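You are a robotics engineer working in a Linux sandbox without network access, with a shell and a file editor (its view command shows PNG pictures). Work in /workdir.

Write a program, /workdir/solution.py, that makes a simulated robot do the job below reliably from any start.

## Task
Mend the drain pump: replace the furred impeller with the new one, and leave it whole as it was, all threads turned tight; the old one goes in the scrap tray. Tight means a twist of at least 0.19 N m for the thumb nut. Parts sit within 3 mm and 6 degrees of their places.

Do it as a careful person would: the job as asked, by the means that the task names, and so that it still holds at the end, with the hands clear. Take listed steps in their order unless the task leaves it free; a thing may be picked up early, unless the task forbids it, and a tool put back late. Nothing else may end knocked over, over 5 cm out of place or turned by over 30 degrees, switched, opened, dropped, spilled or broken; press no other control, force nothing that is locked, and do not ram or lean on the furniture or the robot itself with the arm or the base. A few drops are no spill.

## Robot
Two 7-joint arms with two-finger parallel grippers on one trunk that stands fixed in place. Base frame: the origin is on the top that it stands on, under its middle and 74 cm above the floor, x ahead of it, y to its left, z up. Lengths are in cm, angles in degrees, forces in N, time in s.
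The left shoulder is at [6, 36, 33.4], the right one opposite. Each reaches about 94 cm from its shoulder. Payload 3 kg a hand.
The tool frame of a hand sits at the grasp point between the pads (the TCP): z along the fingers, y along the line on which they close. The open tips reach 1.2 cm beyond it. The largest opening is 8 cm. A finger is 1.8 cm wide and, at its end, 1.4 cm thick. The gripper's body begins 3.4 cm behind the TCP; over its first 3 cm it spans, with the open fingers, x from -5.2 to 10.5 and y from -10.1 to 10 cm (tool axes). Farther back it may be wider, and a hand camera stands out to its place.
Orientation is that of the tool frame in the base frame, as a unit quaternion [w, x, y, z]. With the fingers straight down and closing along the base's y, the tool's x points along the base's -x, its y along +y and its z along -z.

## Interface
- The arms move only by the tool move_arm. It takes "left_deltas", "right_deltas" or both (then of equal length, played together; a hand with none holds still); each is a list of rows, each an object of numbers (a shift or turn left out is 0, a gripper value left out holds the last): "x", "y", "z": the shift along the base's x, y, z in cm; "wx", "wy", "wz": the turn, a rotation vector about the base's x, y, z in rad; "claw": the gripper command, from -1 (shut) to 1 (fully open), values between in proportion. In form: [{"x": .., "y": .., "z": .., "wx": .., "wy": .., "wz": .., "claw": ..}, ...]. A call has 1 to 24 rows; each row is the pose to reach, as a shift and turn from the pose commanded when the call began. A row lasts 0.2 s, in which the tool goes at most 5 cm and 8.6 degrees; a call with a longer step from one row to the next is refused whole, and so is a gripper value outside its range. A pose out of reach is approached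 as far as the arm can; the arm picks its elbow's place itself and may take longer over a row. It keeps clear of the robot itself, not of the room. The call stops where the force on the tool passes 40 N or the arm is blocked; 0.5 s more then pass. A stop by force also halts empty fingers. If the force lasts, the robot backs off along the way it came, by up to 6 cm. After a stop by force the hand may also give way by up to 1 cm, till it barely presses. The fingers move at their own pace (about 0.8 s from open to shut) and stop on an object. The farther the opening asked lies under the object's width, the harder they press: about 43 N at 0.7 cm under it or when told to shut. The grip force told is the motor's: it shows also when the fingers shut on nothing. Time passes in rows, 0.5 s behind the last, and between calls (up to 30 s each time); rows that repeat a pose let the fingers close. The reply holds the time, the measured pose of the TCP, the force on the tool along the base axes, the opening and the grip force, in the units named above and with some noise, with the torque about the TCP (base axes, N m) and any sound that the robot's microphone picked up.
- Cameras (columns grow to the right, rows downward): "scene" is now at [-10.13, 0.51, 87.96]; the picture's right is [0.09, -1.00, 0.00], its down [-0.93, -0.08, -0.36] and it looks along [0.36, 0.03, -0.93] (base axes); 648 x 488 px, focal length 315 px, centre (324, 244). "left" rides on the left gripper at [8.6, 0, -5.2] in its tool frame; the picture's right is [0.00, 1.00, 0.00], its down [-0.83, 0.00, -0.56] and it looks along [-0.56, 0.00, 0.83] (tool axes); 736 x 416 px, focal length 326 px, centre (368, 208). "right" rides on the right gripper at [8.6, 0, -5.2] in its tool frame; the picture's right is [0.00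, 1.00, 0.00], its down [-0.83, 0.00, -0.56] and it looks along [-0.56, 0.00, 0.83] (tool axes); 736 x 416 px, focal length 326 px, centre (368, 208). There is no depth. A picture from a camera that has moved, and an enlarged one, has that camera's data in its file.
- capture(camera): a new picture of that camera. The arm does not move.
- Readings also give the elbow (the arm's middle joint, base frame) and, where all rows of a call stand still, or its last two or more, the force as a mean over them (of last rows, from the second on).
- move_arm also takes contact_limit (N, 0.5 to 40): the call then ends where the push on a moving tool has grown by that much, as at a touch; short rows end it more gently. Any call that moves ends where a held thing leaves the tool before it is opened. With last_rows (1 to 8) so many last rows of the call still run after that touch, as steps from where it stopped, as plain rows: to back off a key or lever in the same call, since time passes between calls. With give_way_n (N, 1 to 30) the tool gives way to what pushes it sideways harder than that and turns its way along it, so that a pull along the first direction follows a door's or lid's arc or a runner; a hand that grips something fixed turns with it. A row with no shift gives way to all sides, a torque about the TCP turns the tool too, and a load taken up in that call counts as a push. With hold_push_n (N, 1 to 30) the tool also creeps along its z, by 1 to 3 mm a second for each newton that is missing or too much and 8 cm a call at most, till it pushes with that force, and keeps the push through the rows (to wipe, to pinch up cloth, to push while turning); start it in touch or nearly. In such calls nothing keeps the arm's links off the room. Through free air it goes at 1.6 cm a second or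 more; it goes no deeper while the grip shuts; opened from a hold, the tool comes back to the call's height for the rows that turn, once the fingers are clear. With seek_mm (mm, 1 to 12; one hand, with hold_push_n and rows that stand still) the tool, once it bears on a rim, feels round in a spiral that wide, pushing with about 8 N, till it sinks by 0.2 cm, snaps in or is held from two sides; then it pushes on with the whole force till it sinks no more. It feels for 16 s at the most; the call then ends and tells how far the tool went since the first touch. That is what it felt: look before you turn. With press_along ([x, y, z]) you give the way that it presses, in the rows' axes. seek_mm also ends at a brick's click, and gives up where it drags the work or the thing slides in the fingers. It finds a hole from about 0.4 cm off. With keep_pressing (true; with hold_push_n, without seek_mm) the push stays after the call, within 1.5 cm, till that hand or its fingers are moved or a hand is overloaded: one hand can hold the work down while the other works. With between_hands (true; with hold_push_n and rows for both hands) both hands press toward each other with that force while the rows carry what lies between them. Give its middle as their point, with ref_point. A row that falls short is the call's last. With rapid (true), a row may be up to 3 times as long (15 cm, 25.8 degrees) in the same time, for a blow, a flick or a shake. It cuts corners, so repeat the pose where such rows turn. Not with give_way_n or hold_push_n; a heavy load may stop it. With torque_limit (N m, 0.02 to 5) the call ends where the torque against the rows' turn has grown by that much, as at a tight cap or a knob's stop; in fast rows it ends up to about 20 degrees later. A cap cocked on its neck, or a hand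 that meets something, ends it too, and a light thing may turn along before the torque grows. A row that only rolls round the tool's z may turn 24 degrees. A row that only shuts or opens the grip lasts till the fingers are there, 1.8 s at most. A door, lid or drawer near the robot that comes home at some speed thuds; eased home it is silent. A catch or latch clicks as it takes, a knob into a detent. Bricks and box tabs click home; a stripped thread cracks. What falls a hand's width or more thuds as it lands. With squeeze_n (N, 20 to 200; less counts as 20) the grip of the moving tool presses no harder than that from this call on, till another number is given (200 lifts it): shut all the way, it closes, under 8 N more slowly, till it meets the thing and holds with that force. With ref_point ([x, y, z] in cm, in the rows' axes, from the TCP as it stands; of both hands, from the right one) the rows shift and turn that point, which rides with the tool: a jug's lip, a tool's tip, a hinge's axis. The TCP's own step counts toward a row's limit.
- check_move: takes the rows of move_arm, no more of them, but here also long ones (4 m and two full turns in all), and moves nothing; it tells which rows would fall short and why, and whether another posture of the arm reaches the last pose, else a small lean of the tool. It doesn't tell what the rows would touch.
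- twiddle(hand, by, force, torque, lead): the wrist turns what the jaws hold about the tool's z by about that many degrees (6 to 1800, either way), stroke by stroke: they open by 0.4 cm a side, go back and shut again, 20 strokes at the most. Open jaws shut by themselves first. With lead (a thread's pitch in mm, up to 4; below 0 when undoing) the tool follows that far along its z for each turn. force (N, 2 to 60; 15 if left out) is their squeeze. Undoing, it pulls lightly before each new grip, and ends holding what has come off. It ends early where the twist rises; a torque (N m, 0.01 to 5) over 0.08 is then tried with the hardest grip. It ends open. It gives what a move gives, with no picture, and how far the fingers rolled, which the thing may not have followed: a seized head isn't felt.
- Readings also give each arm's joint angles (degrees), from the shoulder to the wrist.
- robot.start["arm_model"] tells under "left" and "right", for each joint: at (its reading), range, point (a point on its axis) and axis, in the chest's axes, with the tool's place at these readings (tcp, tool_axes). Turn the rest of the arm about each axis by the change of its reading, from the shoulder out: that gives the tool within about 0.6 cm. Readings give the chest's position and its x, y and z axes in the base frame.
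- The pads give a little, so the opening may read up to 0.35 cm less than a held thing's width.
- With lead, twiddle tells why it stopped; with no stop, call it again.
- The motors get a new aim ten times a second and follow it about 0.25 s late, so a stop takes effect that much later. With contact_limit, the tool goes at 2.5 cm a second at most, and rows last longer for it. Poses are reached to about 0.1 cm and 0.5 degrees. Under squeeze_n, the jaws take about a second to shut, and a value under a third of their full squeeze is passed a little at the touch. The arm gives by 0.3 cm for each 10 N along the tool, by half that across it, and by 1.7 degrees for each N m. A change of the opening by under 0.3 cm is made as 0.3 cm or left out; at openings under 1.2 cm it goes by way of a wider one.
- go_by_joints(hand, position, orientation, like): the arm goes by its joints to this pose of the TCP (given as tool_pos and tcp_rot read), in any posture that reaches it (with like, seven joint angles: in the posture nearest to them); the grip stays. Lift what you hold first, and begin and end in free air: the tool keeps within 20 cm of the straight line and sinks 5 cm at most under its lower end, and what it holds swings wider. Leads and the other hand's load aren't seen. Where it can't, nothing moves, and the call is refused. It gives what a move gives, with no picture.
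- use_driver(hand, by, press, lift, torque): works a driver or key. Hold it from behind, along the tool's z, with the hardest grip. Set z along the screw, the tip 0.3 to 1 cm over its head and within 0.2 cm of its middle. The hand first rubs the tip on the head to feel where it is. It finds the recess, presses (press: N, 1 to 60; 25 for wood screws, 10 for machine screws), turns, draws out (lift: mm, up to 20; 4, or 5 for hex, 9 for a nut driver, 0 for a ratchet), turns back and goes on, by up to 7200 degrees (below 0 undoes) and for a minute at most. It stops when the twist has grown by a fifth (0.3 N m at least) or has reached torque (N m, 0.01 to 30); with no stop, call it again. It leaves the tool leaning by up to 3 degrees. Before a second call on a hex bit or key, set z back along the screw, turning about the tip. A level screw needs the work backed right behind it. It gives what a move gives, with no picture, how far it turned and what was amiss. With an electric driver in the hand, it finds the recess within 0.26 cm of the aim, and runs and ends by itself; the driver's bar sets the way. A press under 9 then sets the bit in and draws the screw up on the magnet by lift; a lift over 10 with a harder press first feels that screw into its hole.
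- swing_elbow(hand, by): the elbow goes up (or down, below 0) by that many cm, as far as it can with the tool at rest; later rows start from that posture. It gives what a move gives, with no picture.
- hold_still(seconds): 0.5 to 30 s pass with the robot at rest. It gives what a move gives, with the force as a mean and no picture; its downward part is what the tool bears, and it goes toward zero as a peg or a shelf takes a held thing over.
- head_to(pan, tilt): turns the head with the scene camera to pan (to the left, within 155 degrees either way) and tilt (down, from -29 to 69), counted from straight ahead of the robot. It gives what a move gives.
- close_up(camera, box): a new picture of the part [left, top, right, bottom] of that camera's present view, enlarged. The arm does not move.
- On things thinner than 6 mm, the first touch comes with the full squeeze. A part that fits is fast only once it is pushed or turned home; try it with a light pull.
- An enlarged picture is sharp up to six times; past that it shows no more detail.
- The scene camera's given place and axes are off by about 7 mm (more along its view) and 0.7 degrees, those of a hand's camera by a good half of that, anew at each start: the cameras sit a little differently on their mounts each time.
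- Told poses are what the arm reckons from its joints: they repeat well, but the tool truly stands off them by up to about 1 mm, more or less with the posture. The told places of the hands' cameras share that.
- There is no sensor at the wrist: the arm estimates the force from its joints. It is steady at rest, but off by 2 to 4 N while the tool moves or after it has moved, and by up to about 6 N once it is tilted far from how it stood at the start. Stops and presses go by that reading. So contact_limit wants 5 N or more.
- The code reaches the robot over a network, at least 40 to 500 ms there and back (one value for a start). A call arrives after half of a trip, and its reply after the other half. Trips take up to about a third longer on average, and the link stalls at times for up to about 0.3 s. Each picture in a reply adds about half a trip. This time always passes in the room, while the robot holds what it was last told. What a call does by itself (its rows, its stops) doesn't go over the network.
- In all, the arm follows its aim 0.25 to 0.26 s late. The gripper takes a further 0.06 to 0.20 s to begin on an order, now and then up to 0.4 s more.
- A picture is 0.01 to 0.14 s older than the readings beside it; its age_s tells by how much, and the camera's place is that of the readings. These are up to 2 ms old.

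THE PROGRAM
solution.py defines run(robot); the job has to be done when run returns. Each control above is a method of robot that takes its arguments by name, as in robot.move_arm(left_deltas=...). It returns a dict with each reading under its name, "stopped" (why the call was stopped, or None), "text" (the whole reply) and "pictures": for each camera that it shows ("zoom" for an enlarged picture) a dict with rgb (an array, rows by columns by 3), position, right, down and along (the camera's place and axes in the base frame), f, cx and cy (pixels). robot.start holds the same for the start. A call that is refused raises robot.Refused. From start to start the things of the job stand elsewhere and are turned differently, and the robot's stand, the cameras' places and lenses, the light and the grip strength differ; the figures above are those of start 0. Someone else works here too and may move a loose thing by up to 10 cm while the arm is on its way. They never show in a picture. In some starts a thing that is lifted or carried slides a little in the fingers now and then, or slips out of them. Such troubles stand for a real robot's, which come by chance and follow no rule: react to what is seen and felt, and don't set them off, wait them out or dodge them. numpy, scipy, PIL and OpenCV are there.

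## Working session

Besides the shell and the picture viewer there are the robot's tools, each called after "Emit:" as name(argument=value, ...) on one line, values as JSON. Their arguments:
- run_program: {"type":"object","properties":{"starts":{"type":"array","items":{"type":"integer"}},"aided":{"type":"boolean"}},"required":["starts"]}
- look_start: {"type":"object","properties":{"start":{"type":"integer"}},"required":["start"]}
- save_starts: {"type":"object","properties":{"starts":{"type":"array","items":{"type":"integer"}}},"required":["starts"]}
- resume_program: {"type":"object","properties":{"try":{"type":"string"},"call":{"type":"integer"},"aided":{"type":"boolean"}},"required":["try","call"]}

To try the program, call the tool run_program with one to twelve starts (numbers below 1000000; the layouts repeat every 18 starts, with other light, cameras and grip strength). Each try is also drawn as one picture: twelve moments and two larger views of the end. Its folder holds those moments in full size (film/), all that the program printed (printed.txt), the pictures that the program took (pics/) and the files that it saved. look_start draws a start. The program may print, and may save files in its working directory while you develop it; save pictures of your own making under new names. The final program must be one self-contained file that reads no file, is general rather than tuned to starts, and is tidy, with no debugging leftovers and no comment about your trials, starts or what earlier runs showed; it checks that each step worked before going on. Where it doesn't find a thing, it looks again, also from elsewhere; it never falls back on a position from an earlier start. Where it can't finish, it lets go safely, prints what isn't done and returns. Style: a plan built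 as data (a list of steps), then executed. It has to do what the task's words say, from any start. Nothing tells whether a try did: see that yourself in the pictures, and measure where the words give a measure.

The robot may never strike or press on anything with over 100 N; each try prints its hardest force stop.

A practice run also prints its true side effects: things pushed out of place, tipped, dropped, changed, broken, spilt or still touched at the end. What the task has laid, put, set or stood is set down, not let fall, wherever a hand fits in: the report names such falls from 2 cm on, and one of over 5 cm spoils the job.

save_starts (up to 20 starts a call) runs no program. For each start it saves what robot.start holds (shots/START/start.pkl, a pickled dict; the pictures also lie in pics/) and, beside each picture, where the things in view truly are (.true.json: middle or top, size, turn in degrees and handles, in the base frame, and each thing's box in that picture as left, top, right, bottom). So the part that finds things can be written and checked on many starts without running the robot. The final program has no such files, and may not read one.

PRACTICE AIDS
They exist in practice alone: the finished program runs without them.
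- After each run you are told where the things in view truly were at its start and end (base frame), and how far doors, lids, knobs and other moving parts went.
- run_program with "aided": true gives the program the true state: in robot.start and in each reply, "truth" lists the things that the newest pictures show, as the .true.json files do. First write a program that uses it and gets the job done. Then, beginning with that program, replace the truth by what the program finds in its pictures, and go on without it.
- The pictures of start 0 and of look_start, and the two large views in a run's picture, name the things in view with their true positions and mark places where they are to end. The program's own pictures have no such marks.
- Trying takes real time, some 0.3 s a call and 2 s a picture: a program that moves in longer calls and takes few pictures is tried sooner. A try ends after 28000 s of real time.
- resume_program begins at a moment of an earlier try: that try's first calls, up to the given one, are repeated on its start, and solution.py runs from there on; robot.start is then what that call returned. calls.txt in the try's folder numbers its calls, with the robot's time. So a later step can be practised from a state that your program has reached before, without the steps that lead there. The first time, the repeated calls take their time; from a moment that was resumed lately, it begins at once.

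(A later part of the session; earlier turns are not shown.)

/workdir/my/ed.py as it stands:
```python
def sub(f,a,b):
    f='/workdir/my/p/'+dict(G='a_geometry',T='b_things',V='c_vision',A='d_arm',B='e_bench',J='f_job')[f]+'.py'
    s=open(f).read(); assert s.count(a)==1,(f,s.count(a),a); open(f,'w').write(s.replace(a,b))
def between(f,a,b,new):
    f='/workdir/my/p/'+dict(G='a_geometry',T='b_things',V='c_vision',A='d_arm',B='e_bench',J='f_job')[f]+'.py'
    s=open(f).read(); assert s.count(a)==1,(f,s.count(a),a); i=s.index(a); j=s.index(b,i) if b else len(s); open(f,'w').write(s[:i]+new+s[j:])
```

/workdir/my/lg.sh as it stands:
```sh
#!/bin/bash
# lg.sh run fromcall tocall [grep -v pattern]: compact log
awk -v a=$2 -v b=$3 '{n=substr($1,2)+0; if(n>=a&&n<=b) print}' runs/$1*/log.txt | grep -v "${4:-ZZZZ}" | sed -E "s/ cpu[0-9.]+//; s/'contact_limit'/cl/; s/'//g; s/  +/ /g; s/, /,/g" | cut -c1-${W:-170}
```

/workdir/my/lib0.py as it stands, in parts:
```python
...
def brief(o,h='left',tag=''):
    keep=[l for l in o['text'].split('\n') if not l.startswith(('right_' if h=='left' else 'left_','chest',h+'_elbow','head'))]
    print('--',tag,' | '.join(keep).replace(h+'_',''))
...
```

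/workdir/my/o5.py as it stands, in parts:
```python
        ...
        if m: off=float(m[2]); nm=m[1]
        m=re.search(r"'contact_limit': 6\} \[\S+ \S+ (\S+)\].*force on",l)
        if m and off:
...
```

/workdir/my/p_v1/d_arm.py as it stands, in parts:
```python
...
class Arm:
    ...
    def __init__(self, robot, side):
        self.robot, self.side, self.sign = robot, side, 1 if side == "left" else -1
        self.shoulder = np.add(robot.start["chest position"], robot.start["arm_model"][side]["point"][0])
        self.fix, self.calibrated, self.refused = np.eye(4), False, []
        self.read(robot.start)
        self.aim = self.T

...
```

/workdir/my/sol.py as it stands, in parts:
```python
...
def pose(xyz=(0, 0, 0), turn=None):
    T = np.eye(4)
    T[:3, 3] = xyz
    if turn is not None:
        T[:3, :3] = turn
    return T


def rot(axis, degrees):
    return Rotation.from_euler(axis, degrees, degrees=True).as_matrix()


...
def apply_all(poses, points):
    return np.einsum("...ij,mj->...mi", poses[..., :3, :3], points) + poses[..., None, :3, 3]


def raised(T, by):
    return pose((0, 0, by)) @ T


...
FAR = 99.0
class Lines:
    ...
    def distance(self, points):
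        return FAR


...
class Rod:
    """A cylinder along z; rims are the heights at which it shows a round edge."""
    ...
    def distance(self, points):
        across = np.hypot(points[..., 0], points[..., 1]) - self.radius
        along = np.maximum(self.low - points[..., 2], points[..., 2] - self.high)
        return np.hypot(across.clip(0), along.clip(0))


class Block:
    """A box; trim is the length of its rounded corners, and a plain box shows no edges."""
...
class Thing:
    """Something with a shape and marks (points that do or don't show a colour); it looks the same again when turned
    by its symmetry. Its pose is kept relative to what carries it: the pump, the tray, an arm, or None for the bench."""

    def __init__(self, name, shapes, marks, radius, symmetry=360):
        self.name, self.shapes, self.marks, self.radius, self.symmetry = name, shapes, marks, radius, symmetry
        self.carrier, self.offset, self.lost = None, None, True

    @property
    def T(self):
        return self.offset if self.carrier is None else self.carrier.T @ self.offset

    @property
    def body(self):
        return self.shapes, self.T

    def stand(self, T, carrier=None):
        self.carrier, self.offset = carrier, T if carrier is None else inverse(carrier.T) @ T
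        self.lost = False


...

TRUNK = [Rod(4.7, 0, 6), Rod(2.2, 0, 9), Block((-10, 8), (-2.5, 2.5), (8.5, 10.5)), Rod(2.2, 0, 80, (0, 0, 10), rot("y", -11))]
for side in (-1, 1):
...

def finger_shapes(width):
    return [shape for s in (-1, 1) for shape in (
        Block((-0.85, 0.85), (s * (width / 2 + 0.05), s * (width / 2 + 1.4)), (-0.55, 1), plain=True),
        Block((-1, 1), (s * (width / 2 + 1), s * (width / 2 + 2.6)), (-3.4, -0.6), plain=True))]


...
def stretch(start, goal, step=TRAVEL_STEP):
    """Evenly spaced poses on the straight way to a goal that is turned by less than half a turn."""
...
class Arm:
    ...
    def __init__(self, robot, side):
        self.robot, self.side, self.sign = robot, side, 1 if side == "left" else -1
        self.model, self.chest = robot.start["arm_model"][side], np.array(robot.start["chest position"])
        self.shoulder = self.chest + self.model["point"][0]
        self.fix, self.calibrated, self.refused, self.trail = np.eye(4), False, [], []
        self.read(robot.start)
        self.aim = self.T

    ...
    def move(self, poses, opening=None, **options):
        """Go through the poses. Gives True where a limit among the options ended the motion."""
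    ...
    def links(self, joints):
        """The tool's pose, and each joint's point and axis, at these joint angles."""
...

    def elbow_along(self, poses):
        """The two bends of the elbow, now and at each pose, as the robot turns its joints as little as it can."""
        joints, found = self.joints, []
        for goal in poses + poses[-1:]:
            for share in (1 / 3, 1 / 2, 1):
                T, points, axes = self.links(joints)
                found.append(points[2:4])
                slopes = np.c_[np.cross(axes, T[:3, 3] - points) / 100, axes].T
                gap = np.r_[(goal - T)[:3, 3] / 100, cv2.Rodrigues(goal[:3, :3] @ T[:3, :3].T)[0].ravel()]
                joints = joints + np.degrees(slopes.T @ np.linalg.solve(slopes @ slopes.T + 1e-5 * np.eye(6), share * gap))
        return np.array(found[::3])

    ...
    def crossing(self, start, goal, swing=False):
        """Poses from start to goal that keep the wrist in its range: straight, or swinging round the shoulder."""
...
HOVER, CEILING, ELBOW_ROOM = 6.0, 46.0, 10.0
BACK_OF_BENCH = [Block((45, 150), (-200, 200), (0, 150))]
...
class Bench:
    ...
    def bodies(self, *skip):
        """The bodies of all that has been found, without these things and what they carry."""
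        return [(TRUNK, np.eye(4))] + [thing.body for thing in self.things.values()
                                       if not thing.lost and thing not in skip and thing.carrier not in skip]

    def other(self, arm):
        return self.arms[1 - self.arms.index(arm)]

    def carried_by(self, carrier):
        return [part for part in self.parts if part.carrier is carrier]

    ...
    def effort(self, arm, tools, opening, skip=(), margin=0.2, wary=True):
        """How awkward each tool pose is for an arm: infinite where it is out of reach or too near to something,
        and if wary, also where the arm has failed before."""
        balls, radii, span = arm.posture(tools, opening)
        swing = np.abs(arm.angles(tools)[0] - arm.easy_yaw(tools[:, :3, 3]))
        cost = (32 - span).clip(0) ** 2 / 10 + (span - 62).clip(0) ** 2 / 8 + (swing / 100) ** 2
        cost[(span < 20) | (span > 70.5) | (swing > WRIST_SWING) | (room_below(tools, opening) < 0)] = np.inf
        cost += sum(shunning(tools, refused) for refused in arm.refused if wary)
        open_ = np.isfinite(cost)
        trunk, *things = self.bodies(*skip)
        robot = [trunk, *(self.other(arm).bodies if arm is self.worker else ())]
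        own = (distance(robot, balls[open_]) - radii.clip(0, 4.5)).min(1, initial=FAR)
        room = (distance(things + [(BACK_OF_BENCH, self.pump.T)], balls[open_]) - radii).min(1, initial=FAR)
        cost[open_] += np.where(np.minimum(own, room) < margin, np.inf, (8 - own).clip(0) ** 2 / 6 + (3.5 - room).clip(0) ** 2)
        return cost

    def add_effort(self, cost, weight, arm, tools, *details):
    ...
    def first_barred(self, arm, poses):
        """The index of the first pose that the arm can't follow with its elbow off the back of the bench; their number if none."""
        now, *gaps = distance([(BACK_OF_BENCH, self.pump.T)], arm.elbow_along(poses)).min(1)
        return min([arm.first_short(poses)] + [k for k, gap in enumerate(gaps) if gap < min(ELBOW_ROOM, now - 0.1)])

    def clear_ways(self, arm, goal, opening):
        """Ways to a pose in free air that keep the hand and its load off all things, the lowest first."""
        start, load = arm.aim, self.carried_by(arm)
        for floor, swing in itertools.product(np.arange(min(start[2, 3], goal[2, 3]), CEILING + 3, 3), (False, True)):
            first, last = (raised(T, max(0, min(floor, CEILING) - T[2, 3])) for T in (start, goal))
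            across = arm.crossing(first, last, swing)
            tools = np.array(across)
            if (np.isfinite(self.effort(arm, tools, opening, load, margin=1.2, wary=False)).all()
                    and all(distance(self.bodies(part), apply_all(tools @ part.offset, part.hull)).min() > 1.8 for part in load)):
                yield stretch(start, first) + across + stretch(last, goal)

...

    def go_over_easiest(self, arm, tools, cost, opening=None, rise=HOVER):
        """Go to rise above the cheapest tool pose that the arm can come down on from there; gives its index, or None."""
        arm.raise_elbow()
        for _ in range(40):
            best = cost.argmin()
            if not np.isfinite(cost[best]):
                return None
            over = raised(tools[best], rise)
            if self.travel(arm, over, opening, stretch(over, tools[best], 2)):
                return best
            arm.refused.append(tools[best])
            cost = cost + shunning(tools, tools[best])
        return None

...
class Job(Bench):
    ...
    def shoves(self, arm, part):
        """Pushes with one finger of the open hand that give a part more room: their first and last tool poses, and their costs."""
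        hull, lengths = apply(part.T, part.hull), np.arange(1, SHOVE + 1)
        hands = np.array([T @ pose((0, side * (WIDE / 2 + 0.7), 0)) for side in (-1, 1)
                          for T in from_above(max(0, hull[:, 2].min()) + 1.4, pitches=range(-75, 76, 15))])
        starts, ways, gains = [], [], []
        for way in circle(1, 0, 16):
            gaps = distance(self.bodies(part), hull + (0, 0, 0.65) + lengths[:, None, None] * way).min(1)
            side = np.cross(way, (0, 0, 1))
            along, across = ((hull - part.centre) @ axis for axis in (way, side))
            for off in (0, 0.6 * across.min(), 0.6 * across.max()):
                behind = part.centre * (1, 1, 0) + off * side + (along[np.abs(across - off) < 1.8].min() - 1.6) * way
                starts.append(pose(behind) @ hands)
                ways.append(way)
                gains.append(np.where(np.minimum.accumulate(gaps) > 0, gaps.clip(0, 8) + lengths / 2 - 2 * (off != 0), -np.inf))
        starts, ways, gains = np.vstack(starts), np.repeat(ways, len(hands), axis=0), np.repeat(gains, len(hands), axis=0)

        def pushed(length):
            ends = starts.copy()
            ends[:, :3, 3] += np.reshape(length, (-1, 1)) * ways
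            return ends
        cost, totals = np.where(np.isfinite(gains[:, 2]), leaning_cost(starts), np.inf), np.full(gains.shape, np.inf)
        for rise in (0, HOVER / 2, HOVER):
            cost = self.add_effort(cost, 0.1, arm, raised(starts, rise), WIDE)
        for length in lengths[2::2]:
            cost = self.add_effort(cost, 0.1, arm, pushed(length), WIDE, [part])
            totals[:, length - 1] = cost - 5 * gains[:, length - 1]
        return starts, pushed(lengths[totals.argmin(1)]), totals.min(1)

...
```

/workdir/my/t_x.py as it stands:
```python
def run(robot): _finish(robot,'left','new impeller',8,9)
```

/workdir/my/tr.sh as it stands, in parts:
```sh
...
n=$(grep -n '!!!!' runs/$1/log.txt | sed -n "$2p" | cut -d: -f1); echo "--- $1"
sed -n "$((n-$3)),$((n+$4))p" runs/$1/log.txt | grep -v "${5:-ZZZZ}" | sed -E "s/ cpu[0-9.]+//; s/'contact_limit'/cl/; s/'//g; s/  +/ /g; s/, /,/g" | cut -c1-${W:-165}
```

```bash
cd /workdir && grep -v "best_fit\| pic\|sweep\|true \|see_loose .* False\| ck \|see_fallen.*reach15\| mv \|refresh" runs/037_start2/log.txt | head -40 | sed -E "s/ cpu[0-9.]+//; s/'contact_limit'/cl/; s/'//g; s/  +/ /g; s/, /,/g" | cut -c1-170; grep " ck " runs/037_start2/log.txt | sed -E 's/.*ck (left|right).*\(row [0-9]+: ([^;]*);.*/\1 \2/' | sort | uniq -c
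```

```text
[137 966s] see_fallen new impeller reach3 0.86 (16.94 -28.28 2.04 y81.8 l129.7) TRUE [([17.8,-28.8,1.3],-118.0,129)]
[137 966s] note_lie new impeller (16.94 -28.28 2.04 y81.8 l129.7) on None
[137 966s] ==== press_on new impeller
[148 971s] go_over new impeller False
[148 971s] SHOVE new impeller (16.94 -28.28 2.04 y81.8 l129.7)
[183 1000s] !!!! TROUBLE the left arm was stopped: out of reach
[185 1003s] ==== press_on new impeller
[185 1003s] go_over new impeller False
[185 1003s] SHOVE new impeller (16.94 -28.28 2.04 y81.8 l129.7)
[240 1036s] !!!! TROUBLE the left arm was stopped: out of reach
[242 1040s] ==== press_on new impeller
[242 1040s] go_over new impeller False
[242 1040s] SHOVE new impeller (16.94 -28.28 2.04 y81.8 l129.7)
[277 1064s] !!!! TROUBLE the left arm was stopped: out of reach
[279 1068s] ==== press_on new impeller
[279 1068s] go_over new impeller False
[279 1068s] SHOVE new impeller (16.94 -28.28 2.04 y81.8 l129.7)
[330 1103s] !!!! TROUBLE the left arm was stopped: out of reach
[332 1108s] ==== press_on new impeller
[332 1108s] go_over new impeller False
[332 1108s] SHOVE new impeller (16.94 -28.28 2.04 y81.8 l129.7)
[496 1289s] see_fallen new impeller reach3 0.95 (16.50 -31.75 2.07 y29.5 l130.8) TRUE [([17.2,-32.6,1.3],-140.0,130)]
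[496 1289s] note_lie new impeller (16.50 -31.75 2.07 y29.5 l130.8) on None
[496 1289s] go_over new impeller False
[496 1289s] SHOVE new impeller (16.50 -31.75 2.07 y29.5 l130.8)
[529 1314s] !!!! TROUBLE the left arm cant get out of the way
[531 1320s] ==== press_on new impeller
[531 1320s] go_over new impeller False
[531 1320s] SHOVE new impeller (16.50 -31.75 2.07 y29.5 l130.8)
[542 1324s] !!!! TROUBLE the left arm cant get out of the way
[544 1330s] ==== press_on new impeller
[544 1330s] go_over new impeller False
[544 1330s] SHOVE new impeller (16.50 -31.75 2.07 y29.5 l130.8)
[555 1334s] !!!! TROUBLE the left arm cant get out of the way
    385 left the arm would meet the other arm
     26 left the arm would meet the robot's body
```

```bash
cd /workdir && W=250 my/lg.sh 037_start2 1 12 "best_fit\|sweep\|true\|pic" | cut -c1-200| head -14; W=260 my/lg.sh 037_start2 176 184 "best_fit\|sweep\|true\|pic" | sed -E 's/row [0-9,]{12,} /rows /'; W=260 my/lg.sh 037_start2 519 523 "best_fit\|sweep\|true\|pic" | sed -E 's/row [0-9,]{12,} /rows /'
```

```text
[4 868s] mv r 10 [27.91,-74.15,38.0] F [-0.1,-0.2,0.1] Tz 0.04 w 7.99 g 0.1 j [-45,-21,-14,-41] e 66 
[7 874s] mv l 16 [21.33,-21.8,21.76] F [2.2,0.1,1.0] Tz 0.01 w 7.99 g 0.1 j [64,16,12,-42] e 61 
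[9 874s] ck left hand would fall short: row 10,11,12,13,14,15,16,17,18,19,20,21,22,23,24 (row 10: the arm would meet the other arm; short by 0.5 cm and 7.0 degrees; no clear posture reaches the last
[10 874s] ck left hand would fall short: row 10,11,12,13,14,15,16,17,18,19,20,21,22,23,24 (row 10: the arm would meet the other arm; short by 0.5 cm and 7.0 degrees; no clear posture reaches the last
[11 874s] ck left hand would fall short: row 4,5,6,7 (row 4: the arm would meet the other arm; short by 0.7 cm and 6.0 degrees; no clear posture reaches the last pose from here; it does with the tool 
[12 880s] mv l 20 {cl: 8.0} [28.51,-24.09,21.79] F [0.1,1.9,0.7] Tz 0.04 w 7.99 g 0.1 j [54,24,17,-90] e 59 
[176 971s] ck left hand would fall short: rows (row 3: the arm would meet the other arm; short by 3.3 cm and 0.0 degrees; no clear post
[177 971s] ck left hand would fall short: rows (row 2: the arm would meet the other arm; short by 0.5 cm and 0.0 degrees; no clear p
[178 971s] ck left hand would fall short: rows (row 2: the arm would meet the other arm; short by 0.5 cm and 0.0 degrees; no clear p
[180 992s] mv l 7 [16.87,-20.18,7.47] F [1.9,-0.1,0.2] Tz 0.06 w 7.99 g 0.0 j [61,30,17,91] e 57 
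[181 995s] mv l 7 {cl: 8.0} [16.88,-20.2,4.06] F [2.0,0.3,3.0] Tz 0.03 w 7.99 g 0.0 j [62,34,15,92] e 55 
[182 998s] mv l 14 {cl: 8.0} [16.81,-20.26,1.41] F [1.2,0.6,2.0] Tz -0.02 w 7.99 g 0.0 j [64,38,13,94] e 53 
[183 1000s] mv l 15 {cl: 10} [17.04,-21.41,1.44] F [1.4,1.2,0.9] Tz -0.11 w 7.99 g 0.2 j [64,39,14,93] e 53 ["left hand out of reach,approached as far as the arm can: row 4 (row 4: the arm would meet the robots body; short by 0.6 cm and 0.0 degrees)"]
[183 1000s] !!!! TROUBLE the left arm was stopped: out of reach
[184 1001s] mv l 1 [17.04,-21.41,1.44] F [1.41,1.15,0.88] Tz -0.11 w 7.99 g 0.0 j [64,39,14,93] e 53 
```

```bash
cd /workdir && grep -B14 -m1 "get out of the way" runs/037_start2/log.txt | sed -E "s/row [0-9, ]{12,}/rows /; s/  +/ /g; s/, /,/g" | cut -c1-150;  grep " mv " runs/037_start2/log.txt | tail -14 | head -8 | cut -c1-170
```

```text
[505 1306s] ck left hand would fall short: rows (row 9: the arm would meet the other arm; short by 0.3 cm and 0.0 degrees; no clear posture reaches th
[506 1306s] ck left hand would fall short: rows (row 14: the arm would meet the other arm; short by 4.8 cm and 0.0 degrees; no clear posture reaches t
[507 1306s] ck left hand would fall short: rows (row 10: the arm would meet the other arm; short by 1.4 cm and 2.0 degrees; no clear posture reaches t
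[508 1306s] ck left hand would fall short: rows (row 15: the arm would meet the other arm; short by 5.8 cm and 0.0 degrees; no clear posture reaches t
[509 1306s] ck left hand would fall short: rows (row 8: the arm would meet the other arm; short by 2.9 cm and 8.0 degrees; no clear posture reaches th
[510 1306s] ck left hand would fall short: rows (row 7: the arm would meet the other arm; short by 1.2 cm and 3.0 degrees; no clear posture reaches th
[511 1306s] ck left hand would fall short: rows (row 7: the arm would meet the other arm; short by 0.9 cm and 3.0 degrees; no clear posture reaches th
[512 1306s] ck left hand would fall short: rows (row 7: the arm would meet the other arm; short by 1.9 cm and 5.0 degrees; no clear posture reaches th
[513 1306s] ck left hand would fall short: rows (row 5: the arm would meet the other arm; short by 0.8 cm and 2.0 degrees; no clear posture reaches th
[514 1306s] ck left hand would fall short: rows (row 5: the arm would meet the other arm; short by 1.5 cm and 5.0 degrees; no clear posture reaches th
[515 1306s] ck left hand would fall short: rows (row 5: the arm would meet the other arm; short by 1.8 cm and 6.0 degrees; no clear posture reaches th
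[516 1306s] ck left hand would fall short: rows (row 5: the arm would meet the other arm; short by 2.2 cm and 7.0 degrees; no clear posture reaches th
[517 1306s] ck left hand would fall short: rows (row 5: the arm would meet the other arm; short by 2.1 cm and 7.0 degrees; no clear posture reaches th
[518 1306s] ck left hand would fall short: rows (row 5: the arm would meet the other arm; short by 2.4 cm and 8.0 degrees; no clear posture reaches th
[529 1314s] !!!! TROUBLE the left arm can't get out of the way
[455 1221s]   mv l 18  [14.37, -8.27, 23.23] F [3.5, 0.8, 0.4] Tz 0.17 w 7.99 g 0.1 j [58, -6, 17, 61] e 66  
[458 1228s]   mv l 24  [19.11, -13.27, 22.09] F [1.3, 0.7, 1.3] Tz 0.13 w 7.99 g 0.0 j [54, 2, 21, -98] e 65  
[459 1230s]   mv l 9  [20.77, -14.98, 21.75] F [1.8, -0.1, 0.2] Tz 0.08 w 7.99 g 0.0 j [56, 6, 18, -164] e 64  
[462 1250s]   mv l 8 {'contact_limit': 8.0} [19.51, -13.69, 22.1] F [2.2, -0.1, 0.3] Tz 0.03 w 7.99 g 0.0 j [58, 3, 17, -114] e 65  
[474 1258s]   mv l 10  [5.03, -12.87, 21.76] F [3.5, -0.6, -0.1] Tz 0.28 w 7.99 g 0.1 j [-1, 12, 92, -32] e 64  
[478 1263s]   mv l 6  [1.61, -10.83, 21.82] F [1.7, 0.3, -0.9] Tz 0.04 w 7.99 g 0.1 j [0, 33, 96, 20] e 60  
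[492 1270s]   mv l 4  [3.46, -11.69, 21.8] F [0.9, -0.9, -0.9] Tz 0.08 w 7.99 g 0.0 j [1, 36, 94, 6] e 59  
[500 1306s]   mv l 9 {'contact_limit': 8.0} [1.62, -10.8, 21.84] F [2.5, 0.4, 0.7] Tz 0.13 w 7.99 g 0.1 j [0, 32, 96, 19] e 61  
```

```bash
cd /workdir && cat > /tmp/e.py <<'E'
import sys; sys.path.insert(0,'/workdir/my')
from ed import *
between('B',"    def clear_ways(self, arm, goal, opening):","    def go_over_easiest",'''    def clear_ways(self, arm, lead_in, goal, opening):
        """Ways on from a lead-in to a pose in free air that keep the hand and its load off all things, the lowest first."""
        start, load = [arm.aim, *lead_in][-1], self.carried_by(arm)
        for floor, swing in itertools.product(np.arange(min(start[2, 3], goal[2, 3]), CEILING + 3, 3), (False, True)):
            first, last = (raised(T, max(0, min(floor, CEILING) - T[2, 3])) for T in (start, goal))
            across = arm.crossing(first, last, swing)
            tools = np.array(lead_in + across)
            if (np.isfinite(self.effort(arm, tools, opening, load, margin=1.2, wary=False)).all()
                    and all(distance(self.bodies(part), apply_all(tools @ part.offset, part.hull)).min() > 1.8 for part in load)):
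                yield lead_in + stretch(start, first) + across + stretch(last, goal)

    def travel(self, arm, goal, opening=None, onward=()):
        """Go to a pose, if need be by first stepping out from the trunk, where there is a way and the arm can go onward.
        An empty hand opens as asked on the way."""
        for lead_in in ([], stretch(arm.aim, pose((12, 0, 0)) @ arm.aim)):
            for way in itertools.islice(self.clear_ways(arm, lead_in, goal, max(arm.width, opening or 0)), 6):
                whole = [*way, *onward]
                barred = self.first_barred(arm, whole)
                if barred == len(whole):
                    arm.move(way, opening)
                    return True
                if barred >= len(way) - 2:
                    return False
        return False

''')
sub('A',"self.fix, self.calibrated, self.refused, self.trail = np.eye(4), False, [], []","self.fix, self.calibrated, self.refused = np.eye(4), False, []")
between('A',"TRUNK = [Rod(4.7, 0, 6)","\n\ndef finger_shapes",'''POST = [Rod(4.7, 0, 6), Rod(2.2, 0, 9), Block((-10, 8), (-2.5, 2.5), (8.5, 10.5)), Rod(2.2, 0, 80, (0, 0, 10), rot("y", -11))]
BASES = [shape for side in (-1, 1) for shape in (
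    Block((-9.4, 13), (27 * side, 45 * side), (0, 5)), Rod(7, 0, 24, (6, 36 * side, 0)), Rod(7.5, 24, 41, (6, 36 * side, 0)))]
''')
between('A',"    @property\n    def bodies(self):","    def elbow_along",'''    @property
    def bodies(self):
        """The hand, the shoulder, the upper arm and the forearm as they stand now."""
        _, points, axes = self.links(self.joints)
        found = [([Block((-5.2, 10.5), (-10.1, 10), (-11, 1.2)), Rod(6, -31, -11)], self.T)]
        for start, end in (points[1] + np.outer((-7, 7), axes[1]), points[[1, 2]], points[[3, 5]]):
            turn = Rotation.align_vectors([end - start], [(0, 0, 1)])[0].as_matrix()
            found.append(([Rod(6, -5, np.linalg.norm(end - start) + 5)], pose(start, turn)))
        return found

''')
sub('B',"return [(TRUNK, np.eye(4))] +","return [(POST + BASES, np.eye(4))] +")
between('B',"        trunk, *things = self.bodies(*skip)\n","        return cost\n",'''        arms = [(BASES, np.eye(4)), *(self.other(arm).bodies if arm is self.worker else ())]
        things = self.bodies(*skip)[1:] + [(BACK_OF_BENCH, self.pump.T)]
        for bodies, sizes, wished, weight in ((things, radii, 3.5, 1), ([(POST, np.eye(4))], radii.clip(0, 4.5), 8, 1 / 6),
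                                              (arms, radii.clip(0, 4.5), 7, 1)):
            open_ = np.isfinite(cost)
            gaps = (distance(bodies, balls[open_]) - sizes).min(1, initial=FAR)
            cost[open_] += np.where(gaps < margin, np.inf, weight * (wished - gaps).clip(0) ** 2)
''')
sub('B','''for refused in arm.refused if wary)
        open_ = np.isfinite(cost)
''','''for refused in arm.refused if wary)
''')
sub('J',"gains.append(np.where(np.minimum.accumulate(gaps) > 0, gaps.clip(0, 8) + lengths / 2 - 2 * (off != 0), -np.inf))",
        "gains.append(np.where(np.minimum.accumulate(gaps) > 0, room + lengths / 2 - 2 * (off != 0), -np.inf))")
sub('J',"""            gaps = distance(self.bodies(part), hull + (0, 0, 0.65) + lengths[:, None, None] * way).min(1)
""","""            moved = hull + (0, 0, 0.65) + lengths[:, None, None] * way
            gaps = distance(self.bodies(part), moved).min(1)
            room = gaps.clip(0, 8) + distance(self.bodies()[:1], moved).min(1).clip(0, 15)
""")
E
python3 /tmp/e.py; python3 my/make.py; sed -n '/def effort(self/,/return cost/p' my/p/e_bench.py; grep -n TRUNK my/p/*.py my/*.py | grep -v sol.py | head;  python3 my/make.py my/t_log.py my/t_res.py my/t_x.py
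```

```text
1694 lines
    def effort(self, arm, tools, opening, skip=(), margin=0.2, wary=True):
        """How awkward each tool pose is for an arm: infinite where it is out of reach or too near to something,
        and if wary, also where the arm has failed before."""
        balls, radii, span = arm.posture(tools, opening)
        swing = np.abs(arm.angles(tools)[0] - arm.easy_yaw(tools[:, :3, 3]))
        cost = (32 - span).clip(0) ** 2 / 10 + (span - 62).clip(0) ** 2 / 8 + (swing / 100) ** 2
        cost[(span < 20) | (span > 70.5) | (swing > WRIST_SWING) | (room_below(tools, opening) < 0)] = np.inf
        cost += sum(shunning(tools, refused) for refused in arm.refused if wary)
        arms = [(BASES, np.eye(4)), *(self.other(arm).bodies if arm is self.worker else ())]
        things = self.bodies(*skip)[1:] + [(BACK_OF_BENCH, self.pump.T)]
        for bodies, sizes, wished, weight in ((things, radii, 3.5, 1), ([(POST, np.eye(4))], radii.clip(0, 4.5), 8, 1 / 6),
                                              (arms, radii.clip(0, 4.5), 7, 1)):
            open_ = np.isfinite(cost)
            gaps = (distance(bodies, balls[open_]) - sizes).min(1, initial=FAR)
            cost[open_] += np.where(gaps < margin, np.inf, weight * (wished - gaps).clip(0) ** 2)
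        return cost
my/o1.py:8:    known=[(TRUNK,np.eye(4))]; out=f'{s:2d} '; t0=time.time()
1694 lines
```

Emit:
resume_program(try="034_start2", call=354, aided=true)

```text
start 2: the program ran to its end; ended at 1244 s after 253 calls; force stops 0; side effects: none; picture: runs/038_start2/film.png
truly, at the start (base frame, cm): new impeller middle [23.9, -19.5, 1.3], turned 52.0 degrees; pump housing middle [37.0, -23.8, 9.9], turned -45.0 degrees; clamp plate middle [38.2, -22.6, 11.6], turned -45.0 degrees; thumb nut middle [34.9, -19.4, 11.8], turned -45.0 degrees; thumb nut middle [41.4, -25.9, 11.8], turned -45.0 degrees; drain pump leaflet middle [67.6, -7.8, 13.3], turned -35.0 degrees
truly, at the end (base frame, cm): new impeller middle [38.2, -22.6, 9.0], turned -105.0 degrees; pump housing middle [24.8, -30.9, 2.9], turned -119.0 degrees; clamp plate middle [26.5, 9.1, 0.9], turned 154.0 degrees; thumb nut middle [38.3, -4.6, 0.7], turned 178.0 degrees; thumb nut middle [29.2, -10.6, 0.7], turned -58.0 degrees; furred impeller middle [14.7, -9.0, 1.7], turned -100.0 degrees; scrap tray top [12.5, -7.4, 0.4], turned -42.0 degrees; drain pump leaflet middle [67.6, -7.8, 13.3], turned -35.0 degrees; scrap tray middle [12.5, -7.4, 1.5], turned -42.0 degrees
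press on new impeller: the left arm was stopped: stopped in row 10 (left hand): the arm was blocked (forearm on something outside); the commanded pose is now the measured one
press on new impeller: the left arm was stopped: stopped in row 3 (left hand): the arm was blocked (forearm on something outside); the commanded pose is now the measured one
press on new impeller: the left arm was stopped: stopped in row 15 (left hand): the arm was blocked (forearm on something outside); the commanded pose is now the measured one
press on new impeller: the left arm was stopped: stopped in row 9 (left hand): the arm was blocked (forearm on something outside); the commanded pose is now the measured one
press on new impeller: the left arm was stopped: stopped in row 14 (left hand): the arm was blocked (forearm on something outside); the commanded pose is now the measured one
done
```

```bash
cd /workdir && cat > my/brief.sh <<'E'
#!/bin/bash
# brief.sh run [from-pattern] [n]: decisions only
sed -n "/${2:-.}/,\$p" runs/$1/log.txt | grep -v "best_fit\| pic\|sweep\|true \|see_loose .* False\| ck \| mv \|refresh" | head -${3:-30} | sed -E "s/ cpu[0-9.]+//; s/'//g; s/  +/ /g; s/, /,/g; s/array//g" | cut -c1-${W:-150}
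grep " ck " runs/$1/log.txt | sed -E 's/.*ck (left|right).*\(row [0-9]+: ([^;]*);.*/\1 \2/' | cut -c1-60| sort | uniq -c
E
chmod +x my/brief.sh; my/brief.sh 038_start2
```

```text
[14 878s] see_fallen new impeller reach15 0.86 (16.83 -28.30 1.94 y82.1 l129.3) TRUE [([17.8,-28.8,1.3],-118.0,129)]
[26 913s] see_fallen new impeller reach3 0.86 (16.96 -28.26 2.04 y82.0 l129.8) TRUE [([17.8,-28.8,1.3],-118.0,129)]
[26 913s] note_lie new impeller (16.96 -28.26 2.04 y82.0 l129.8) on None
[26 913s] ==== press_on new impeller
[48 917s] go_over new impeller False
[48 917s] SHOVE new impeller (16.96 -28.26 2.04 y82.0 l129.8)
[93 975s] see_fallen new impeller reach15 0.74 (14.68 -23.56 1.94 y-174.9 l130.7) TRUE [([15.8,-23.5,1.3],-86.0,130)]
[122 1014s] see_fallen new impeller reach3 0.83 (14.77 -23.53 2.01 y-178.0 l130.5) TRUE [([15.8,-23.5,1.3],-86.0,130)]
[122 1014s] note_lie new impeller (14.77 -23.53 2.01 y-178.0 l130.5) on None
[132 1035s] go_over new impeller (left,1,([ 3.,41.,1.]),55)
[133 1035s] see_loose new impeller True (14.78 -23.52 2.01 y-177.5 l130.5)
[139 1048s] bring_over new impeller pump None
[147 1055s] !!!! TROUBLE the left arm was stopped: stopped in row 10 (left hand): the arm was blocked (forearm on something outside); the commanded po
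[148 1057s] ==== press_on new impeller
[148 1057s] bring_over new impeller pump None
[152 1064s] check_hold new impeller askew=True (0.93 0.00 0.74 y-156.2 l90.3)
[152 1064s] bring_over new impeller None ((44.15 13.41 1.71 y-30.4 l55.0),([-30.,-35.,-0.]))
[153 1067s] !!!! TROUBLE the left arm was stopped: stopped in row 3 (left hand): the arm was blocked (forearm on something outside); the commanded pos
[154 1069s] ==== press_on new impeller
[154 1069s] bring_over new impeller pump None
[167 1082s] check_hold new impeller askew=True (0.93 -0.00 0.74 y-151.9 l90.3)
[167 1082s] bring_over new impeller None ((59.15 -25.59 1.61 y-30.0 l55.0),([-30.,-35.,0.]))
[169 1089s] !!!! TROUBLE the left arm was stopped: stopped in row 15 (left hand): the arm was blocked (forearm on something outside); the commanded po
[170 1092s] ==== press_on new impeller
[170 1092s] bring_over new impeller pump None
[174 1096s] check_hold new impeller askew=True (0.93 -0.00 0.74 y-151.8 l90.3)
[174 1096s] bring_over new impeller None ((59.15 -25.59 1.61 y-30.2 l55.0),([-30.,-35.,-0.]))
[176 1102s] !!!! TROUBLE the left arm was stopped: stopped in row 9 (left hand): the arm was blocked (forearm on something outside); the commanded pos
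[177 1105s] ==== press_on new impeller
[177 1105s] bring_over new impeller pump None
      1 left joint 3, 7 at its end (1 is at the shoulder)
     73 left the arm would meet the other arm
      7 left the arm would meet the robot's body
```

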